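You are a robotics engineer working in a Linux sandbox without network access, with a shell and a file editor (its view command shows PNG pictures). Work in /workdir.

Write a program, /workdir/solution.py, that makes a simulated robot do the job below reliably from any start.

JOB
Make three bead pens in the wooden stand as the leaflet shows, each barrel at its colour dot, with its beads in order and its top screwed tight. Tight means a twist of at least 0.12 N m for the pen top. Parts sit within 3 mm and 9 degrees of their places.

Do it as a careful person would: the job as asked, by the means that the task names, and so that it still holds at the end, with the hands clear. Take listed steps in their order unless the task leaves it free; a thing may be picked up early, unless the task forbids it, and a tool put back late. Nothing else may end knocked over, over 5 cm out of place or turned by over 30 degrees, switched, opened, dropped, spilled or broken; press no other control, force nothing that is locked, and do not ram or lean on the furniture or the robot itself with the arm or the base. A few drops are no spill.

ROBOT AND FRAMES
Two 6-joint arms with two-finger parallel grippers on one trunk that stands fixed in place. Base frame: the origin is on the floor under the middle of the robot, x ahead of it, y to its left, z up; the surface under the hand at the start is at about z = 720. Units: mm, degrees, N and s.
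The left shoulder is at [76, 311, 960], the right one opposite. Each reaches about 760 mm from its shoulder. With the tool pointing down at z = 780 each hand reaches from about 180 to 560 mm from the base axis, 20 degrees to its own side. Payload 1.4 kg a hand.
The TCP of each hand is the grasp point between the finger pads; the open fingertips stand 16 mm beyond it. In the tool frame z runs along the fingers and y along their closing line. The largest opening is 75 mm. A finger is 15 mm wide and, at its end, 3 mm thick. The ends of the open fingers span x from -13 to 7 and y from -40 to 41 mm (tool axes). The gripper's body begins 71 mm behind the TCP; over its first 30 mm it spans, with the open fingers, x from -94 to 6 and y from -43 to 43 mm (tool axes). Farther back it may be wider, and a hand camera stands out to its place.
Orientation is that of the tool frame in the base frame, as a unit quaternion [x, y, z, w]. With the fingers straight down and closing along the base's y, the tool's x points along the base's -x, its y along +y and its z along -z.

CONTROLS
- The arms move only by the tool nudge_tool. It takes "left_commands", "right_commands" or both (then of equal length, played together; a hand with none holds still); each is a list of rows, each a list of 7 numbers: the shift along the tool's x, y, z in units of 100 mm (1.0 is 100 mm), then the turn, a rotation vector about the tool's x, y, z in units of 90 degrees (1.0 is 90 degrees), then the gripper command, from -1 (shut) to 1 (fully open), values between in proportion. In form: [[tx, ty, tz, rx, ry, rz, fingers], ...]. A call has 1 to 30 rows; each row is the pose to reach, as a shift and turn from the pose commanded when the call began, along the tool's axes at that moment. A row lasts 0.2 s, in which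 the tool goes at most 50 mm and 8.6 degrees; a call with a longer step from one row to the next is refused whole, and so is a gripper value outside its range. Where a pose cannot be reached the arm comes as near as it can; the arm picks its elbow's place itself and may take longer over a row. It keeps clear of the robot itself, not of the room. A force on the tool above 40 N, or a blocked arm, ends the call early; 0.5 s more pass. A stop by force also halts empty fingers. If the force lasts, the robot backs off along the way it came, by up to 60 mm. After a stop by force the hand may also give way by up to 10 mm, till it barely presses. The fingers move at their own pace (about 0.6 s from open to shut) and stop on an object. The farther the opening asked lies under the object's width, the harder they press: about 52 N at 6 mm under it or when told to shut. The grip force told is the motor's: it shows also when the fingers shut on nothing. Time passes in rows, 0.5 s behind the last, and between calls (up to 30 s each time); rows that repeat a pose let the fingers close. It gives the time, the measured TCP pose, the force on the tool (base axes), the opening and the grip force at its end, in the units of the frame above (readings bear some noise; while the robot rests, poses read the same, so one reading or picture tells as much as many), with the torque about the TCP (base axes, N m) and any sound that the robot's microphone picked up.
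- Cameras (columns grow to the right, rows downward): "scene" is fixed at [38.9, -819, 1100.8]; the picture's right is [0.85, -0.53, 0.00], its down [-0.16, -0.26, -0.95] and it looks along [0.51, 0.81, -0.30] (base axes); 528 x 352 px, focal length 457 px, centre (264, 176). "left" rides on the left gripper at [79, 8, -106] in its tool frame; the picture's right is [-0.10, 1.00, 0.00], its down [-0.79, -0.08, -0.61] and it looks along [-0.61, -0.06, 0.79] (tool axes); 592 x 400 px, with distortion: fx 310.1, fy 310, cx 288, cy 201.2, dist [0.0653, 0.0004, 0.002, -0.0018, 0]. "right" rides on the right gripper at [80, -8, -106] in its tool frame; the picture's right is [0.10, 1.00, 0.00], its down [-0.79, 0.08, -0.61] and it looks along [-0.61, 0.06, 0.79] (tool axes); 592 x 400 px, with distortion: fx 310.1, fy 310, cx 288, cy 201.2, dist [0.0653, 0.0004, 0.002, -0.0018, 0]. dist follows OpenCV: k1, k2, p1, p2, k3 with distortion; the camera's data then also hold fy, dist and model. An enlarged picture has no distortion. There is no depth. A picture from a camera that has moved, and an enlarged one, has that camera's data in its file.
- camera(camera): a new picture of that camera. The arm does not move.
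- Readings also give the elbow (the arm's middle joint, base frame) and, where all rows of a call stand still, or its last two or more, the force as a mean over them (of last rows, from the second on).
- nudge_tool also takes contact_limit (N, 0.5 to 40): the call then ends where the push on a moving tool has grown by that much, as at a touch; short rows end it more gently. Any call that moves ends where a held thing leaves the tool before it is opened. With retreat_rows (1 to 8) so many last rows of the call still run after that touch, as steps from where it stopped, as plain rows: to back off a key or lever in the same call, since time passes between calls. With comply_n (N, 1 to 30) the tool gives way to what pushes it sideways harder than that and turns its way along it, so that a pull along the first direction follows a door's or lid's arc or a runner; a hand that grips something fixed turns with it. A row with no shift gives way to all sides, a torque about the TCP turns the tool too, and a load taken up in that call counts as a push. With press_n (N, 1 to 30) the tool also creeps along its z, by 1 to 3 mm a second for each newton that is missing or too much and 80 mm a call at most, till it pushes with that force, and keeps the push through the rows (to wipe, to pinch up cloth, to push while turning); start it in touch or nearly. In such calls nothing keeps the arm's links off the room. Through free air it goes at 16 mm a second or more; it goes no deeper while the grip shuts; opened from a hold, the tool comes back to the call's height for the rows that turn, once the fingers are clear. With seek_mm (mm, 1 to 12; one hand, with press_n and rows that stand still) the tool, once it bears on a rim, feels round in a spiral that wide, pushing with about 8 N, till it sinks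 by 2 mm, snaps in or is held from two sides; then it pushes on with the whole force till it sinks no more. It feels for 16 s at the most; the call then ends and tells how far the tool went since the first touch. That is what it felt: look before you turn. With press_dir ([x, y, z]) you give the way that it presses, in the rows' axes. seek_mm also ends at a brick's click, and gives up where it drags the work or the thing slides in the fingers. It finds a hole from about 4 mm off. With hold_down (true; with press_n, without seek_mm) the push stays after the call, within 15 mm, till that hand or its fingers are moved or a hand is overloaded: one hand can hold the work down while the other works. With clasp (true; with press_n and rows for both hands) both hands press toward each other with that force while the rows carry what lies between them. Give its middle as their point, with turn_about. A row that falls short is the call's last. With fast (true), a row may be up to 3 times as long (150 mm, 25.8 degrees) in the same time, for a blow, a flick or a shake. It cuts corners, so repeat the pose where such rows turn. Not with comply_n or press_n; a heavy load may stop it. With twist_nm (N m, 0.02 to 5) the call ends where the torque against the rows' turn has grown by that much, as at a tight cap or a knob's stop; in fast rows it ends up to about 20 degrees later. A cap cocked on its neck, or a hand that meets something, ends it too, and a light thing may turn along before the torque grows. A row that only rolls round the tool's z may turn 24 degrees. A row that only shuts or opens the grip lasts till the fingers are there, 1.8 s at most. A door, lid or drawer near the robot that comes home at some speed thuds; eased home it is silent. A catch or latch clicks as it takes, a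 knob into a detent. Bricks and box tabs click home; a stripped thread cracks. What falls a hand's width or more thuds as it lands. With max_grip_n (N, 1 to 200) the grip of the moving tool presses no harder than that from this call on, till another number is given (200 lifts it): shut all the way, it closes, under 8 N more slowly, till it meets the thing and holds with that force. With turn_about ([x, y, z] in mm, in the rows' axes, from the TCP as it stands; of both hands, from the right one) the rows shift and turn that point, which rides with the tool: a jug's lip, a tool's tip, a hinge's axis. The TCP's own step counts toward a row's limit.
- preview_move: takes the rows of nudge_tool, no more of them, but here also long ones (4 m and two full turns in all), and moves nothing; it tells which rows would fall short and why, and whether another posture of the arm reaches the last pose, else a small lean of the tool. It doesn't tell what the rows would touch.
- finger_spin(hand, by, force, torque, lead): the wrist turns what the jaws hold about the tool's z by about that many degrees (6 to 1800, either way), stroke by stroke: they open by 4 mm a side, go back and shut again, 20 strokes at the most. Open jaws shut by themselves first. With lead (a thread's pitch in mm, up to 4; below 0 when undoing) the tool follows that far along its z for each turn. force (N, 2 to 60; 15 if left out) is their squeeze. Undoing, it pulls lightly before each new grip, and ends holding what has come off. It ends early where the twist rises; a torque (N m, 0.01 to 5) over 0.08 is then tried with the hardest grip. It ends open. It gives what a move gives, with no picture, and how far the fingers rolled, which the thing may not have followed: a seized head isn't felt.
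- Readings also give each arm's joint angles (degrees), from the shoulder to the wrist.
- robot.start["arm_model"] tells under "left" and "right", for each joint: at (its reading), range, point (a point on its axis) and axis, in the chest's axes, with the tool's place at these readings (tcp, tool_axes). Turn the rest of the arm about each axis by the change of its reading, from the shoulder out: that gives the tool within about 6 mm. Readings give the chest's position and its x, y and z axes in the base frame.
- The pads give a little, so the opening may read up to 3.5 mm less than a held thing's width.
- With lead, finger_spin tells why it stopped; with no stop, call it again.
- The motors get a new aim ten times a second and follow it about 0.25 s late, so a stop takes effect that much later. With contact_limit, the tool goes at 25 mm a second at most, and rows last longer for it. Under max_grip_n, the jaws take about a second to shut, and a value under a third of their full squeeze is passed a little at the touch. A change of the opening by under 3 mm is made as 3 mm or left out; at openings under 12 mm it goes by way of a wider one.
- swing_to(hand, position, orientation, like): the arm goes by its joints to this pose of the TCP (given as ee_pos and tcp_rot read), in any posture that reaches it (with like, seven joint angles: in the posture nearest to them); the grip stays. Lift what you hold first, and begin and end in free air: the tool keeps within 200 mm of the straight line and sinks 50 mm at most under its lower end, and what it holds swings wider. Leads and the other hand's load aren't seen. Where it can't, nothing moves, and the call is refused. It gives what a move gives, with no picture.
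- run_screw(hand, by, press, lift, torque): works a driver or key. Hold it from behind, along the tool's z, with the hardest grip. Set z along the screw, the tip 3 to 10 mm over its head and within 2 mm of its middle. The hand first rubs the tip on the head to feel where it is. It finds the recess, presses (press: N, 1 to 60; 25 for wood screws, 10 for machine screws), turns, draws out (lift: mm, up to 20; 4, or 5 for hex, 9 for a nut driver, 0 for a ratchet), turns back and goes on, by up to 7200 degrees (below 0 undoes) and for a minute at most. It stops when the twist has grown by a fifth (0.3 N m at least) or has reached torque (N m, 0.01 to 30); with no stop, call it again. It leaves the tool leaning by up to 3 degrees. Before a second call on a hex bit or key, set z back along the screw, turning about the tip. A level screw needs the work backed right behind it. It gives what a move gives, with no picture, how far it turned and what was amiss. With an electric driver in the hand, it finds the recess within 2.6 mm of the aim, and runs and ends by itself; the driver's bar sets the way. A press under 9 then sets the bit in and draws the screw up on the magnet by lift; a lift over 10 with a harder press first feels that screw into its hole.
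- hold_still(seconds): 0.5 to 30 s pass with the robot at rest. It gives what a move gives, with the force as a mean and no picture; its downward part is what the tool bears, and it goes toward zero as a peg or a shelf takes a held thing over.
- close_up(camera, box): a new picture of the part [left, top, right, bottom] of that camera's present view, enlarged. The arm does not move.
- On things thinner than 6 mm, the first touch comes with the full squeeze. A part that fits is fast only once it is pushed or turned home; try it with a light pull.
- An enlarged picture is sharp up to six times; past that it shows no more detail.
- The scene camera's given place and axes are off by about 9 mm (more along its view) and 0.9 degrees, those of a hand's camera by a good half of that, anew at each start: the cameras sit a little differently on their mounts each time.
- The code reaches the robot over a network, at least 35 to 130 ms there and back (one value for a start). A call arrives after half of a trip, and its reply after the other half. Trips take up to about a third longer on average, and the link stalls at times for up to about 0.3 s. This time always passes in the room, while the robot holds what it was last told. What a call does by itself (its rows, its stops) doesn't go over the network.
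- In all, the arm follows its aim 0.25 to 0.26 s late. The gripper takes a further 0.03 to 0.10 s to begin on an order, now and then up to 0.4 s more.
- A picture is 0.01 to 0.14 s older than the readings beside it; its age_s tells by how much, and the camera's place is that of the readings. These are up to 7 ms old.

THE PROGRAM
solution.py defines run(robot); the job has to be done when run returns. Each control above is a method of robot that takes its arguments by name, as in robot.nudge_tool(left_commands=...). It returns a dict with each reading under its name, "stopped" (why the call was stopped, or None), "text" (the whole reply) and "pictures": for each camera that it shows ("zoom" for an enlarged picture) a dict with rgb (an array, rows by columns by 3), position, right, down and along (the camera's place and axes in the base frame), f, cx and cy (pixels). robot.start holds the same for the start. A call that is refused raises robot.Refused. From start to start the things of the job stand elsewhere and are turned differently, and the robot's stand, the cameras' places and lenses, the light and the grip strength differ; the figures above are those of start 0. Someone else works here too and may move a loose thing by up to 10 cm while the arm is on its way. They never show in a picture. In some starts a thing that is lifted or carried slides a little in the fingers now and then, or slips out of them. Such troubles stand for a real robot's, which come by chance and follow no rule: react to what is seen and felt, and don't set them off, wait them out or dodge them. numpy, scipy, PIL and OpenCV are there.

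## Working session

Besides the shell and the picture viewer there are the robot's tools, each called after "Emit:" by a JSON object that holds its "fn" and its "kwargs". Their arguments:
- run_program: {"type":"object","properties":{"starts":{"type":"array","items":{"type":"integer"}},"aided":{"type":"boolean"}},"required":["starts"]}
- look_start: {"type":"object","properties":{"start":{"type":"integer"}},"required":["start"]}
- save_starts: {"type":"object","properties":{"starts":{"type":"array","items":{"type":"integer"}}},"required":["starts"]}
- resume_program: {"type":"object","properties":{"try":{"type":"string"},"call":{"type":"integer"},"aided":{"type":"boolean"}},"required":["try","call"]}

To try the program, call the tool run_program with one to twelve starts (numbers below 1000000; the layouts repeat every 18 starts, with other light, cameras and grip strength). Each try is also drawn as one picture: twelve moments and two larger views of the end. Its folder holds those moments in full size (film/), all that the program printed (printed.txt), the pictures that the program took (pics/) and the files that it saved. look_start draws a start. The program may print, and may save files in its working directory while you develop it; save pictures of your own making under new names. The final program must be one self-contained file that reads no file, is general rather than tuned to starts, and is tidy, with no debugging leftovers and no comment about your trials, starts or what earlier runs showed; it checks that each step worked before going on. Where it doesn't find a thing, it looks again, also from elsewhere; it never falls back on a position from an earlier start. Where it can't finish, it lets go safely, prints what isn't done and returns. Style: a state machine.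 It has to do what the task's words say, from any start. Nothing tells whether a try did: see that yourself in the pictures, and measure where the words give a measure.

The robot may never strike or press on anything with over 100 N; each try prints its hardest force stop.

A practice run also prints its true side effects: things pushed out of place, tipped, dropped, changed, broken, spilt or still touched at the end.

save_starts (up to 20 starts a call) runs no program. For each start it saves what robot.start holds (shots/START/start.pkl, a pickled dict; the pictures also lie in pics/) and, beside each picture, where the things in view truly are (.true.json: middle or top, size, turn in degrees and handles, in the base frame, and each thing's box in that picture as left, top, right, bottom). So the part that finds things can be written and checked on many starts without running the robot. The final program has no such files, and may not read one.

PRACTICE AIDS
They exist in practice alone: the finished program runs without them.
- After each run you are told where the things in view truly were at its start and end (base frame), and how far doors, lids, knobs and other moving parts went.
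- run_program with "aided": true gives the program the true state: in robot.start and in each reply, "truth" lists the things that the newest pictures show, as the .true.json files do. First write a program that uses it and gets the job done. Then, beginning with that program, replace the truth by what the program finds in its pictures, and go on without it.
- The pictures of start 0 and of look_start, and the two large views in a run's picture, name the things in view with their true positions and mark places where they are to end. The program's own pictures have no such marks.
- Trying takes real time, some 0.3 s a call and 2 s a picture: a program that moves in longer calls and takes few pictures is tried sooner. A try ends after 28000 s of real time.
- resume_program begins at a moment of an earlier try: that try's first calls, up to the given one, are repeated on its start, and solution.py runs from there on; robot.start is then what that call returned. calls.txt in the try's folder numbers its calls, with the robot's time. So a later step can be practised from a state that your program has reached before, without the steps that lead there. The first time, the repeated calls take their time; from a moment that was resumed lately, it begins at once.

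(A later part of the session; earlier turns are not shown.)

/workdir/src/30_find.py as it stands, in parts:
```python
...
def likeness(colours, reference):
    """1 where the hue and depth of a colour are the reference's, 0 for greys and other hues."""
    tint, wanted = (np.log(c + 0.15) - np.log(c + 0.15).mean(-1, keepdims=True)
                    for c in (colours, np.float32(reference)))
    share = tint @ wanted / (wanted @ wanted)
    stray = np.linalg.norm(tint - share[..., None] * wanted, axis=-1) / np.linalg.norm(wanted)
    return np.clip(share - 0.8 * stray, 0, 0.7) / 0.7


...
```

Emit:
{"fn": "run_program", "kwargs": {"starts": [20,21,24,27,34], "aided": true}}

```text
start 20: the program crashed; ended at 181 s after 117 calls; force stops 0; side effects: none; picture: runs/034_start20/film.png
truly, at the start (base frame, mm): pen barrel middle [495.0, -370.0, 796.0], turned -90.0 degrees; round bead middle [365.0, 195.0, 733.0], turned -90.0 degrees; faceted bead middle [240.0, -282.0, 728.0], turned -1.0 degrees; flat bead middle [307.0, 313.0, 730.0], turned 136.0 degrees; round bead middle [479.0, 130.0, 733.0], turned 74.0 degrees; pen barrel middle [495.0, -270.0, 796.0], turned -90.0 degrees; round bead middle [289.0, -215.0, 733.0], turned -54.0 degrees; flat bead middle [314.0, 98.0, 730.0], turned -4.0 degrees; round bead middle [465.0, 306.0, 733.0], turned 20.0 degrees; faceted bead middle [365.0, 140.0, 733.0], turned -90.0 degrees; pen barrel middle [495.0, -320.0, 796.0], turned -90.0 degrees; faceted bead middle [305.0, 195.0, 733.0], turned -90.0 degrees; round bead middle [403.0, 173.0, 733.0], turned -68.0 degrees; flat bead middle [342.0, 272.0, 730.0], turned -172.0 degrees; pen top middle [248.0, 78.0, 726.0], turned -85.0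 degrees; pen top middle [301.0, -23.0, 733.0], turned 83.0 degrees
truly, at the end (base frame, mm): round bead middle [365.0, 195.0, 733.0], turned -90.0 degrees; faceted bead middle [349.0, -57.0, 733.0], turned -4.0 degrees; flat bead middle [307.0, 313.0, 730.0], turned 136.0 degrees; round bead middle [479.0, 130.0, 733.0], turned 74.0 degrees; round bead middle [289.0, -215.0, 733.0], turned -54.0 degrees; flat bead middle [314.0, 98.0, 730.0], turned -4.0 degrees; round bead middle [465.0, 306.0, 733.0], turned 20.0 degrees; faceted bead middle [365.0, 140.0, 733.0], turned -90.0 degrees; faceted bead middle [305.0, 195.0, 733.0], turned -90.0 degrees; round bead middle [403.0, 173.0, 733.0], turned -68.0 degrees; flat bead middle [342.0, 272.0, 730.0], turned -172.0 degrees; pen top middle [248.0, 78.0, 726.0], turned -85.0 degrees; pen top middle [301.0, -23.0, 733.0], turned 83.0 degrees; pen top middle [275.0, -65.0, 733.0], turned -27.0 degrees; pen stand middle [415.0, -50.0, 746.0], turned -90.0 degrees; project board middle [395.0, -50.0, 738.0], turned -90.0 degrees
Traceback (most recent call last):
  File "solution.py", line 2396, in run
    s.park(s.room.other(g.arm)); s.confirm(part,s.reach_for(part,g)); s.take(part,g); n=len(s.room.parts); s.move()
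                        ^^^^^
AttributeError: 'NoneType' object has no attribute 'arm'

start 21: the program ran to its end; ended at 145 s after 95 calls; force stops 0; side effects: none; picture: runs/034_start21/film.png
truly, at the start (base frame, mm): pen barrel middle [445.0, -370.0, 796.0], turned -90.0 degrees; round bead middle [317.0, 183.0, 733.0], turned -102.0 degrees; faceted bead middle [239.0, -265.0, 733.0], turned 99.0 degrees; flat bead middle [276.0, 286.0, 730.0], turned -169.0 degrees; round bead middle [427.0, 129.0, 733.0], turned 169.0 degrees; pen barrel middle [445.0, -270.0, 796.0], turned -90.0 degrees; round bead middle [171.0, -226.0, 727.0], turned 78.0 degrees; flat bead middle [255.0, 140.0, 730.0], turned -90.0 degrees; round bead middle [416.0, 282.0, 733.0], turned 57.0 degrees; faceted bead middle [345.0, 99.0, 733.0], turned -44.0 degrees; pen barrel middle [445.0, -320.0, 796.0], turned -90.0 degrees; faceted bead middle [255.0, 195.0, 733.0], turned -90.0 degrees; round bead middle [410.0, 217.0, 733.0], turned -24.0 degrees; round bead middle [196.0, -408.0, 727.0], turned 106.0 degrees; flat bead middle [315.0, 250.0, 730.0], turned -90.0 degrees; pen top middle [275.0, 39.0, 733.0], turned 169.0 degrees
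truly, at the end (base frame, mm): pen barrel middle [445.0, -370.0, 796.0], turned -90.0 degrees; round bead middle [317.0, 183.0, 733.0], turned -102.0 degrees; faceted bead middle [239.0, -265.0, 733.0], turned 99.0 degrees; flat bead middle [276.0, 286.0, 730.0], turned -169.0 degrees; round bead middle [427.0, 129.0, 733.0], turned 169.0 degrees; pen barrel middle [445.0, -270.0, 796.0], turned -90.0 degrees; round bead middle [171.0, -226.0, 727.0], turned 78.0 degrees; flat bead middle [255.0, 140.0, 730.0], turned -90.0 degrees; round bead middle [416.0, 282.0, 733.0], turned 57.0 degrees; faceted bead middle [345.0, 99.0, 733.0], turned -44.0 degrees; pen barrel middle [445.0, -320.0, 796.0], turned -90.0 degrees; round bead middle [410.0, 217.0, 733.0], turned -24.0 degrees; round bead middle [196.0, -408.0, 727.0], turned 106.0 degrees; flat bead middle [315.0, 250.0, 730.0], turned -90.0 degrees; pen top middle [275.0, 39.0, 733.0], turned 169.0 degrees; pen top middle [293.0, -171.0, 733.0], turned 78.0 degrees
the top part did not come between the fingers

start 24: the program ran to its end; ended at 125 s after 83 calls; force stops 0; side effects: none; picture: runs/034_start24/film.png
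truly, at the start (base frame, mm): pen barrel middle [495.0, -270.0, 796.0], turned -90.0 degrees; round bead middle [383.0, 286.0, 733.0], turned 46.0 degrees; faceted bead middle [267.0, -226.0, 733.0], turned -25.0 degrees; flat bead middle [323.0, 376.0, 730.0], turned -17.0 degrees; round bead middle [473.0, 266.0, 733.0], turned 143.0 degrees; pen barrel middle [495.0, -170.0, 796.0], turned -90.0 degrees; round bead middle [271.0, -93.0, 733.0], turned -89.0 degrees; flat bead middle [298.0, 197.0, 730.0], turned 26.0 degrees; round bead middle [439.0, 423.0, 733.0], turned 9.0 degrees; faceted bead middle [365.0, 198.0, 733.0], turned 22.0 degrees; pen barrel middle [495.0, -220.0, 796.0], turned -90.0 degrees; faceted bead middle [293.0, 312.0, 733.0], turned -6.0 degrees; round bead middle [418.0, 331.0, 733.0], turned -4.0 degrees; flat bead middle [366.0, 369.0, 730.0], turned -76.0 degrees; pen top middle [325.0, 120.0, 733.0], turned 163.0 degrees; pen top middle [321.0, 92.0, 733.0], turned 27.0 degrees
truly, at the end (base frame, mm): pen barrel middle [495.0, -270.0, 796.0], turned -90.0 degrees; round bead middle [383.0, 286.0, 733.0], turned 46.0 degrees; faceted bead middle [267.0, -226.0, 733.0], turned -25.0 degrees; flat bead middle [323.0, 376.0, 730.0], turned -17.0 degrees; round bead middle [473.0, 266.0, 733.0], turned 143.0 degrees; pen barrel middle [495.0, -170.0, 796.0], turned -90.0 degrees; round bead middle [271.0, -93.0, 733.0], turned -89.0 degrees; flat bead middle [298.0, 197.0, 730.0], turned 26.0 degrees; round bead middle [439.0, 423.0, 733.0], turned 9.0 degrees; faceted bead middle [365.0, 198.0, 733.0], turned 22.0 degrees; pen barrel middle [495.0, -220.0, 796.0], turned -90.0 degrees; faceted bead middle [293.0, 312.0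, 733.0], turned -6.0 degrees; round bead middle [418.0, 331.0, 733.0], turned -4.0 degrees; flat bead middle [366.0, 369.0, 730.0], turned -76.0 degrees; pen top middle [325.0, 120.0, 733.0], turned 163.0 degrees; pen top middle [321.0, 92.0, 733.0], turned 27.0 degrees

start 27: the program crashed; ended at 165 s after 92 calls; force stops 0; side effects: none; picture: runs/034_start27/film.png
truly, at the start (base frame, mm): pen barrel middle [595.0, -220.0, 796.0], turned -90.0 degrees; round bead middle [481.0, 344.0, 733.0], turned 167.0 degrees; faceted bead middle [426.0, -168.0, 733.0], turned 86.0 degrees; flat bead middle [411.0, 491.0, 730.0], turned -27.0 degrees; round bead middle [498.0, 242.0, 733.0], turned 30.0 degrees; pen barrel middle [595.0, -120.0, 796.0], turned -90.0 degrees; round bead middle [356.0, -65.0, 733.0], turned -65.0 degrees; flat bead middle [395.0, 304.0, 730.0], turned 134.0 degrees; round bead middle [498.0, 387.0, 733.0], turned -31.0 degrees; faceted bead middle [454.0, 302.0, 733.0], turned 103.0 degrees; pen barrel middle [595.0, -170.0, 796.0], turned -90.0 degrees; faceted bead middle [436.0, 351.0, 733.0], turned -176.0 degrees; round bead middle [564.0, 362.0, 733.0], turned -157.0 degrees; round bead middle [438.0, -265.0, 733.0], turned 70.0 degrees; flat bead middle [480.0, 424.0, 730.0], turned -81.0 degrees; pen top middle [346.0, 147.0, 726.0], turned -80.0 degrees
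truly, at the end (base frame, mm): pen barrel middle [597.0, -219.0, 796.0], turned -91.0 degrees; round bead middle [488.0, 346.0, 733.0], turned 166.0 degrees; faceted bead middle [428.0, -165.0, 733.0], turned 86.0 degrees; flat bead middle [419.0, 494.0, 730.0], turned -28.0 degrees; round bead middle [504.0, 244.0, 733.0], turned 29.0 degrees; pen barrel middle [598.0, -119.0, 796.0], turned -91.0 degrees; round bead middle [359.0, -62.0, 733.0], turned -65.0 degrees; flat bead middle [401.0, 307.0, 730.0], turned 134.0 degrees; faceted bead middle [460.0, 304.0, 733.0], turned 102.0 degrees; pen barrel middle [597.0, -169.0, 796.0], turned -91.0 degrees; faceted bead middle [443.0, 353.0, 733.0], turned -176.0 degrees; round bead middle [439.0, -263.0, 733.0], turned 70.0 degrees; pen top middle [342.0, 263.0, 726.0], turned 101.0 degrees; pen top middle [431.0, 79.0, 733.0], turned 79.0 degrees; pen top middle [349.0, 65.0, 727.0], turned -172.0 degrees; pen stand middle [520.0, 102.0, 746.0], turned -91.0 degrees
Traceback (most recent call last):
  File "solution.py", line 2396, in run
    s.park(s.room.other(g.arm)); s.confirm(part,s.reach_for(part,g)); s.take(part,g); n=len(s.room.parts); s.move()
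                                                                      ~~~~~~^^^^^^^^
  File "solution.py", line 1825, in take
    centre = self.straddle(part, grip)
  File "solution.py", line 1803, in straddle
    arm.hover(landing - 2.5 * UP, grip.rot, corner, 8, 1.2)
    ~~~~~~~~~^^^^^^^^^^^^^^^^^^^^^^^^^^^^^^^^^^^^^^^^^^^^^^
  File "solution.py", line 479, in hover
    return self.settle(gate, rot, point, unit(arc), across, along)
           ~~~~~~~~~~~^^^^^^^^^^^^^^^^^^^^^^^^^^^^^^^^^^^^^^^^^^^^
  File "solution.py", line 452, in settle
    if not self.trim(step + np.sign(step) * BACKLASH - free * self.slack):
           ~~~~~~~~~^^^^^^^^^^^^^^^^^^^^^^^^^^^^^^^^^^^^^^^^^^^^^^^^^^^^^
  File "solution.py", line 420, in trim
    if not self.play(aims):
           ~~~~~~~~~^^^^^^
  File "solution.py", line 366, in play
    reply = self.robot.nudge_tool(**{self.side + "_commands": self.rows(batch)}, **options)
  File "solution.py", line 2332, in g
    r=f(**k)
Refused: row 1 steps farther than a row can; nothing moved

start 34: the program ran to its end; ended at 235 s after 115 calls; force stops 1, the hardest at 40 N; side effects: none; picture: runs/034_start34/film.png
truly, at the start (base frame, mm): pen barrel middle [595.0, -420.0, 796.0], turned -90.0 degrees; round bead middle [465.0, 145.0, 733.0], turned -90.0 degrees; faceted bead middle [370.0, -363.0, 733.0], turned -42.0 degrees; flat bead middle [407.0, 255.0, 730.0], turned -121.0 degrees; round bead middle [485.0, 41.0, 733.0], turned -119.0 degrees; pen barrel middle [595.0, -320.0, 796.0], turned -90.0 degrees; round bead middle [445.0, -324.0, 733.0], turned -160.0 degrees; flat bead middle [392.0, 34.0, 730.0], turned -157.0 degrees; round bead middle [577.0, 176.0, 733.0], turned 75.0 degrees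; faceted bead middle [465.0, 90.0, 733.0], turned -90.0 degrees; pen barrel middle [595.0, -370.0, 796.0], turned -90.0 degrees; faceted bead middle [424.0, 157.0, 733.0], turned -62.0 degrees; round bead middle [509.0, 110.0, 733.0], turned 155.0 degrees; round bead middle [444.0, -497.0, 733.0], turned -155.0 degrees; flat bead middle [465.0, 200.0, 730.0], turned -90.0 degrees; pen top middle [345.0, -73.0, 726.0], turned 106.0 degrees
truly, at the end (base frame, mm): pen barrel middle [800.0, -425.0, 796.0], turned -92.0 degrees; round bead middle [695.0, 144.0, 733.0], turned -92.0 degrees; flat bead middle [642.0, 257.0, 730.0], turned -123.0 degrees; round bead middle [724.0, 53.0, 733.0], turned -61.0 degrees; pen barrel middle [801.0, -326.0, 796.0], turned -103.0 degrees; flat bead middle [617.0, 36.0, 730.0], turned -159.0 degrees; round bead middle [809.0, 170.0, 733.0], turned 73.0 degrees; faceted bead middle [693.0, 89.0, 733.0], turned -92.0 degrees; pen barrel middle [801.0, -375.0, 796.0], turned -97.0 degrees; faceted bead middle [655.0, 157.0, 733.0], turned -64.0 degrees; round bead middle [738.0, 107.0, 733.0], turned 153.0 degrees; round bead middle [646.0, -496.0, 733.0], turned -158.0 degrees; flat bead middle [697.0, 199.0, 730.0], turned -92.0 degrees; pen top middle [347.0, -84.0, 726.0], turned -83.0 degrees; pen top middle [601.0, -118.0, 733.0], turned -135.0 degrees; pen top middle [647.0, -206.0, 733.0], turned -78.0 degrees
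the top part did not come between the fingers
```

```bash
cd /workdir; for f in runs/034_start*/dbg.txt; do echo $f; cut -c1-220 $f | sed 's/np.float64//g; s/np.float32//g'; done
```

```text
runs/034_start20/dbg.txt
  56 study upright red red 0.84
  59 study pink [ 239.  -283.3  727. ] 0.50
  61 study pink [ 240.1 -280.3  727. ] 0.54
  63 study pink [ 242.8 -279.   727. ] 0.54
  63   height 3.35 [ 242.6 -279.   723.3]
  63   axes [([0.75, 0.63, 0.19], (0.0)), ([0.97, -0.17, 0.19], (0.0)), ([0.92, -0.34, 0.19], (0.0))] [-0.6 -0.6]
  65 study top [292.5 -16.5 733. ] 0.55
  67 study top [292.7 -17.3 733. ] 0.56
  69 study top [293.5 -16.7 733. ] 0.42
  69   height 3.52 [293.5 -15.1 729.5]
  69   axes [([0.0, 0.0, 1.0], (5.02)), ([-0.0, -0.0, -1.0], (4.47)), ([-0.0, -1.0, 0.0], (3.61))] [5.  4.5]
  72 study top [237.3  83.8 727. ] 0.61
  74 study top [239.2  80.9 727. ] 0.58
  76 study top [239.2  80.9 727. ] 0.60
  76   height 7.46 [239.3  80.8 727.5]
  76   axes [([-0.98, -0.17, 0.0], (5.88)), ([-1.0, 0.0, 0.0], (5.51)), ([0.98, 0.17, 0.0], (5.41))] [3.8 3.1]
  79 study top [267.7 -60.2 733. ] 0.54
  81 study top [267.7 -59.4 733. ] 0.63
  83 study top [269.5 -59.9 733. ] 0.49
  83   height 4.54 [268.8 -58.4 730.5]
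  83   axes [([0.0, 0.0, 1.0], (5.37)), ([-0.0, -0.0, -1.0], (4.65)), ([-0.0, -1.0, 0.0], (3.67))] [5.4 4.6]
  83 surveyed [407.5 -39.4   0. ] [('pink', array([0.98, 0.  , 0.19])), ('top', array([-0.98, -0.17,  0.  ]))] ['bla', 'blu', 'gol', 'gol', 'gre', 'pin', 'pur', 'red', 'tea', 'top', 'top', 'top', 'whi', 'whi', 'yel']
  83 move pink [ 241.6 -278.7  727.1] ('right', (0.0), np.int64(-25), (50.0), (4.22640363154788))
  85 confirm by outline pink 0.42
  85 confirm pink 0.42 [ 0.2 -0.7  0. ]
  91 low pink 0.56 [-2.  -1.8] 3.00
  91   miss [-13.6   0.3   0. ]
  97 low pink 0.45 [-5.  -2.8] 0.47
  97   miss [4.  4.6 0. ]
 104 low pink 0.41 [-4.  -3.7] 0.85
 104   miss [-1.9 -1.5  0. ]
 105 grip 17.60 21.60
 107 set down [341.5 -41.4 726. ] -2.45 50.00 [0. 0. 1.] [5.5 0.  4.6]
 112   down [-4.4 -6.9 -0.9] [-2.5 -0.5  5.9] 17.60
 117 study upright pink pink 0.70
 117 now [342.6 -49.  733. ] [0. 0. 1.]
 117 move top [239.   80.5 727.7] None
runs/034_start21/dbg.txt
  54 study blue [ 327.  -329.9  733. ] 0.42
  56 study blue [ 325.7 -327.6  733. ] 0.46
  58 study blue [ 326.2 -332.6  733. ] 0.48
  58   height 1.78 [ 328.3 -329.1  727.8]
  60 study blue [ 164.2 -231.1  727. ] 0.85
  62 study top [ 286.2 -171.7  733. ] 0.58
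  64 study top [ 286.8 -171.1  733. ] 0.59
  66 study top [ 287.8 -170.2  733. ] 0.62
  66   height 6.69 [ 287.2 -170.7  732.7]
  66   axes [([0.0, 0.0, 1.0], (5.74)), ([-0.0, -0.0, -1.0], (4.97)), ([-0.17, -0.98, 0.0], (3.55))] [5.7 5. ]
  69 study top [269.3  39.2 733. ] 0.53
  71 study top [269.8  38.6 733. ] 0.58
  73 study top [269.4  38.4 733. ] 0.59
  73   height 4.73 [270.8  37.8 730.7]
  73   axes [([0.0, 0.0, 1.0], (5.94)), ([-0.0, -0.0, -1.0], (5.12)), ([0.77, -0.64, 0.0], (3.49))] [5.9 5.1]
  76 study top [ 373.2 -269.6  733. ] 0.42
  78 study top [ 374.7 -268.9  733. ] 0.45
  80 study top [ 374.7 -274.7  733. ] 0.41
  80   height 16.90 [ 368.8 -276.6  742.9]
  80   axes [([-1.0, 0.0, 0.0], (3.14)), ([1.0, 0.0, 0.0], (3.01)), ([0.98, 0.17, 0.0], (2.98))] [2.4 1.9]
  80 surveyed [359.8 -49.9   0. ] [('top', array([-1.,  0.,  0.]))] ['bla', 'gol', 'gol', 'gre', 'pin', 'pur', 'red', 'tea', 'top', 'top', 'top', 'whi', 'whi', 'whi', 'yel']
  80 move top [ 374.7 -274.7  733. ] ('right', (-7.016709298534876e-15), np.int64(25), np.int64(25), (40.82147645915198))
  82 confirm by outline top 0.57
  82 confirm top 0.57 [-5.7 -6.2  0. ]
  88 low top 0.39 [4.2 0.8] -2.40
  88   miss [ 0.8 -5.3  0. ]
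  94 low top 0.34 [-0.  -4.3] -2.02
runs/034_start24/dbg.txt
  54 study green [ 251.  -283.6  727. ] 0.86
  56 study green [ 251.7 -282.5  727. ] 0.89
  58 study green [ 252.8 -283.3  727. ] 0.87
  58   height 1.95 [ 253.6 -282.1  721.9]
  60 study green [ 368.1 -270.   733. ] 0.37
  62 study green [ 367.2 -263.8  733. ] 0.44
  64 study green [ 369.5 -268.4  733. ] 0.42
  64   height -0.69 [ 371.1 -264.5  725.3]
  67 study top [345.6   8.3 733. ] 0.56
  69 study top [347.2   7.9 733. ] 0.57
  71 study top [346.1   7.  733. ] 0.55
  71   height 6.66 [346.7   7.3 732.7]
  71   axes [([0.0, 0.0, 1.0], (5.45)), ([-0.0, -0.0, -1.0], (4.74)), ([0.77, -0.64, 0.0], (3.71))] [5.5 4.7]
  73 study top [330.7 123.3 733. ] 0.51
  75 study top [332.7 122.5 733. ] 0.51
  77 study top [333.3 121.4 733. ] 0.56
  77   height 5.76 [333.3 122.  731.8]
  77   axes [([0.0, 0.0, 1.0], (5.58)), ([-0.0, -0.0, -1.0], (4.97)), ([0.94, -0.34, 0.0], (3.53))] [5.6 5. ]
  79 study top [327.4  95.  733. ] 0.49
  81 study top [328.5  94.4 733. ] 0.51
  83 study top [328.3  93.3 733. ] 0.54
  83   height 5.17 [329.1  93.6 731.2]
  83   axes [([0.0, 0.0, 1.0], (5.21)), ([-0.0, -0.0, -1.0], (4.55)), ([0.87, -0.5, 0.0], (3.38))] [5.2 4.5]
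  83 surveyed [422.3  54.9   0. ] [] ['bla', 'blu', 'gol', 'gol', 'pin', 'pur', 'red', 'tea', 'top', 'top', 'top', 'whi', 'whi', 'yel']
runs/034_start27/dbg.txt
  55 study top [337.7 149.7 727. ] 0.63
  57 study top [336.5 147.4 727. ] 0.63
  59 study top [336.9 147.7 727. ] 0.60
  59   height 10.48 [335.5 147.3 730.5]
  59   axes [([-1.0, 0.0, 0.0], (5.97)), ([1.0, 0.0, 0.0], (5.41)), ([-0.98, -0.17, 0.0], (5.15))] [4.  3.4]
  61 study top [417.1  78.9 733. ] 0.57
  63 study top [417.1  76.5 733. ] 0.57
  65 study top [417.8  76.6 733. ] 0.56
  65   height 8.50 [417.1  76.3 734.5]
  65   axes [([0.0, 0.0, 1.0], (5.52)), ([-0.0, -0.0, -1.0], (4.97)), ([0.87, -0.5, 0.0], (3.65))] [5.5 5. ]
  67 study top [338.8  68.  727. ] 0.62
  69 study top [338.2  63.6 727. ] 0.63
  71 study top [338.7  64.8 727. ] 0.53
  71   height 9.88 [337.4  64.5 729.9]
  71   axes [([0.0, 0.0, 1.0], (5.8)), ([-0.0, -0.0, -1.0], (4.86)), ([-1.0, 0.0, 0.0], (3.86))] [5.8 4.9]
  71 surveyed [504.4 101.2   0. ] [('top', array([-1.,  0.,  0.]))] ['bla', 'blu', 'gol', 'gol', 'gre', 'pin', 'pur', 'red', 'tea', 'top', 'top', 'top', 'whi', 'whi', 'yel']
  71 move top [335.6 147.7 728.5] ('right', (-7.016709298534876e-15), np.int64(60), (-20.0), (7.13600682394903))
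  75 confirm by outline top 0.57
  75 confirm top 0.57 [-3.6  3.4  0. ]
  84 low top 0.67 [ 0.1 -0.3] -0.25
  84   miss [-5419.8  -255.6     0. ]
runs/034_start34/dbg.txt
  55 study green [ 431.6 -419.4  733. ] 0.39
  57 study green [ 431.1 -422.5  733. ] 0.42
  59 study green [ 440.3 -425.4  733. ] 0.46
  59   height -5.80 [ 441.9 -423.1  720.2]
  61 study upright green green 0.80
  63 study top [ 414.3 -209.7  733. ] 0.55
  65 study top [ 413.7 -211.1  733. ] 0.49
  67 study top [ 414.3 -206.8  733. ] 0.54
  67   height 8.94 [ 413.2 -209.4  734.9]
  67   axes [([0.0, 0.0, 1.0], (5.16)), ([-0.0, -0.0, -1.0], (4.64)), ([-0.87, -0.5, 0.0], (3.32))] [5.2 4.6]
  69 study top [330.3 -75.5 727. ] 0.69
  71 study top [330.5 -73.7 727. ] 0.54
  73 study top [332.  -73.3 727. ] 0.58
  73   height 6.85 [330.9 -74.  726.8]
  73   axes [([-0.98, -0.17, 0.0], (5.18)), ([-0.94, -0.34, 0.0], (5.06)), ([0.94, 0.34, 0.0], (4.91))] [3.6 3.1]
  75 study top [ 366.3 -123.8  733. ] 0.54
  77 study top [ 364.5 -122.   733. ] 0.58
  79 study top [ 366.3 -121.3  733. ] 0.51
  79   height 7.19 [ 365.5 -121.9  733.2]
  79   axes [([0.0, 0.0, 1.0], (5.48)), ([-0.0, -0.0, -1.0], (4.88)), ([0.94, -0.34, 0.0], (3.7))] [5.5 4.9]
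  79 surveyed [ 499.1 -106.7    0. ] [('top', array([-0.98, -0.17,  0.  ]))] ['bla', 'blu', 'gol', 'gol', 'gre', 'pin', 'pur', 'red', 'tea', 'top', 'top', 'top', 'whi', 'whi', 'yel']
  79 move top [330.  -73.9 726.9] ('left', (10.000000000000005), np.int64(60), (-20.0), (7.418981051861133))
  83 confirm by outline top 0.68
  83 confirm top 0.68 [ 1.1 -4.1  0. ]
  92 low top 0.67 [0.8 3.8] -4.95
  92   miss [1875.9 -114.2    0. ]
 114 low top 0.00 [-5.  5.] 3.00
```

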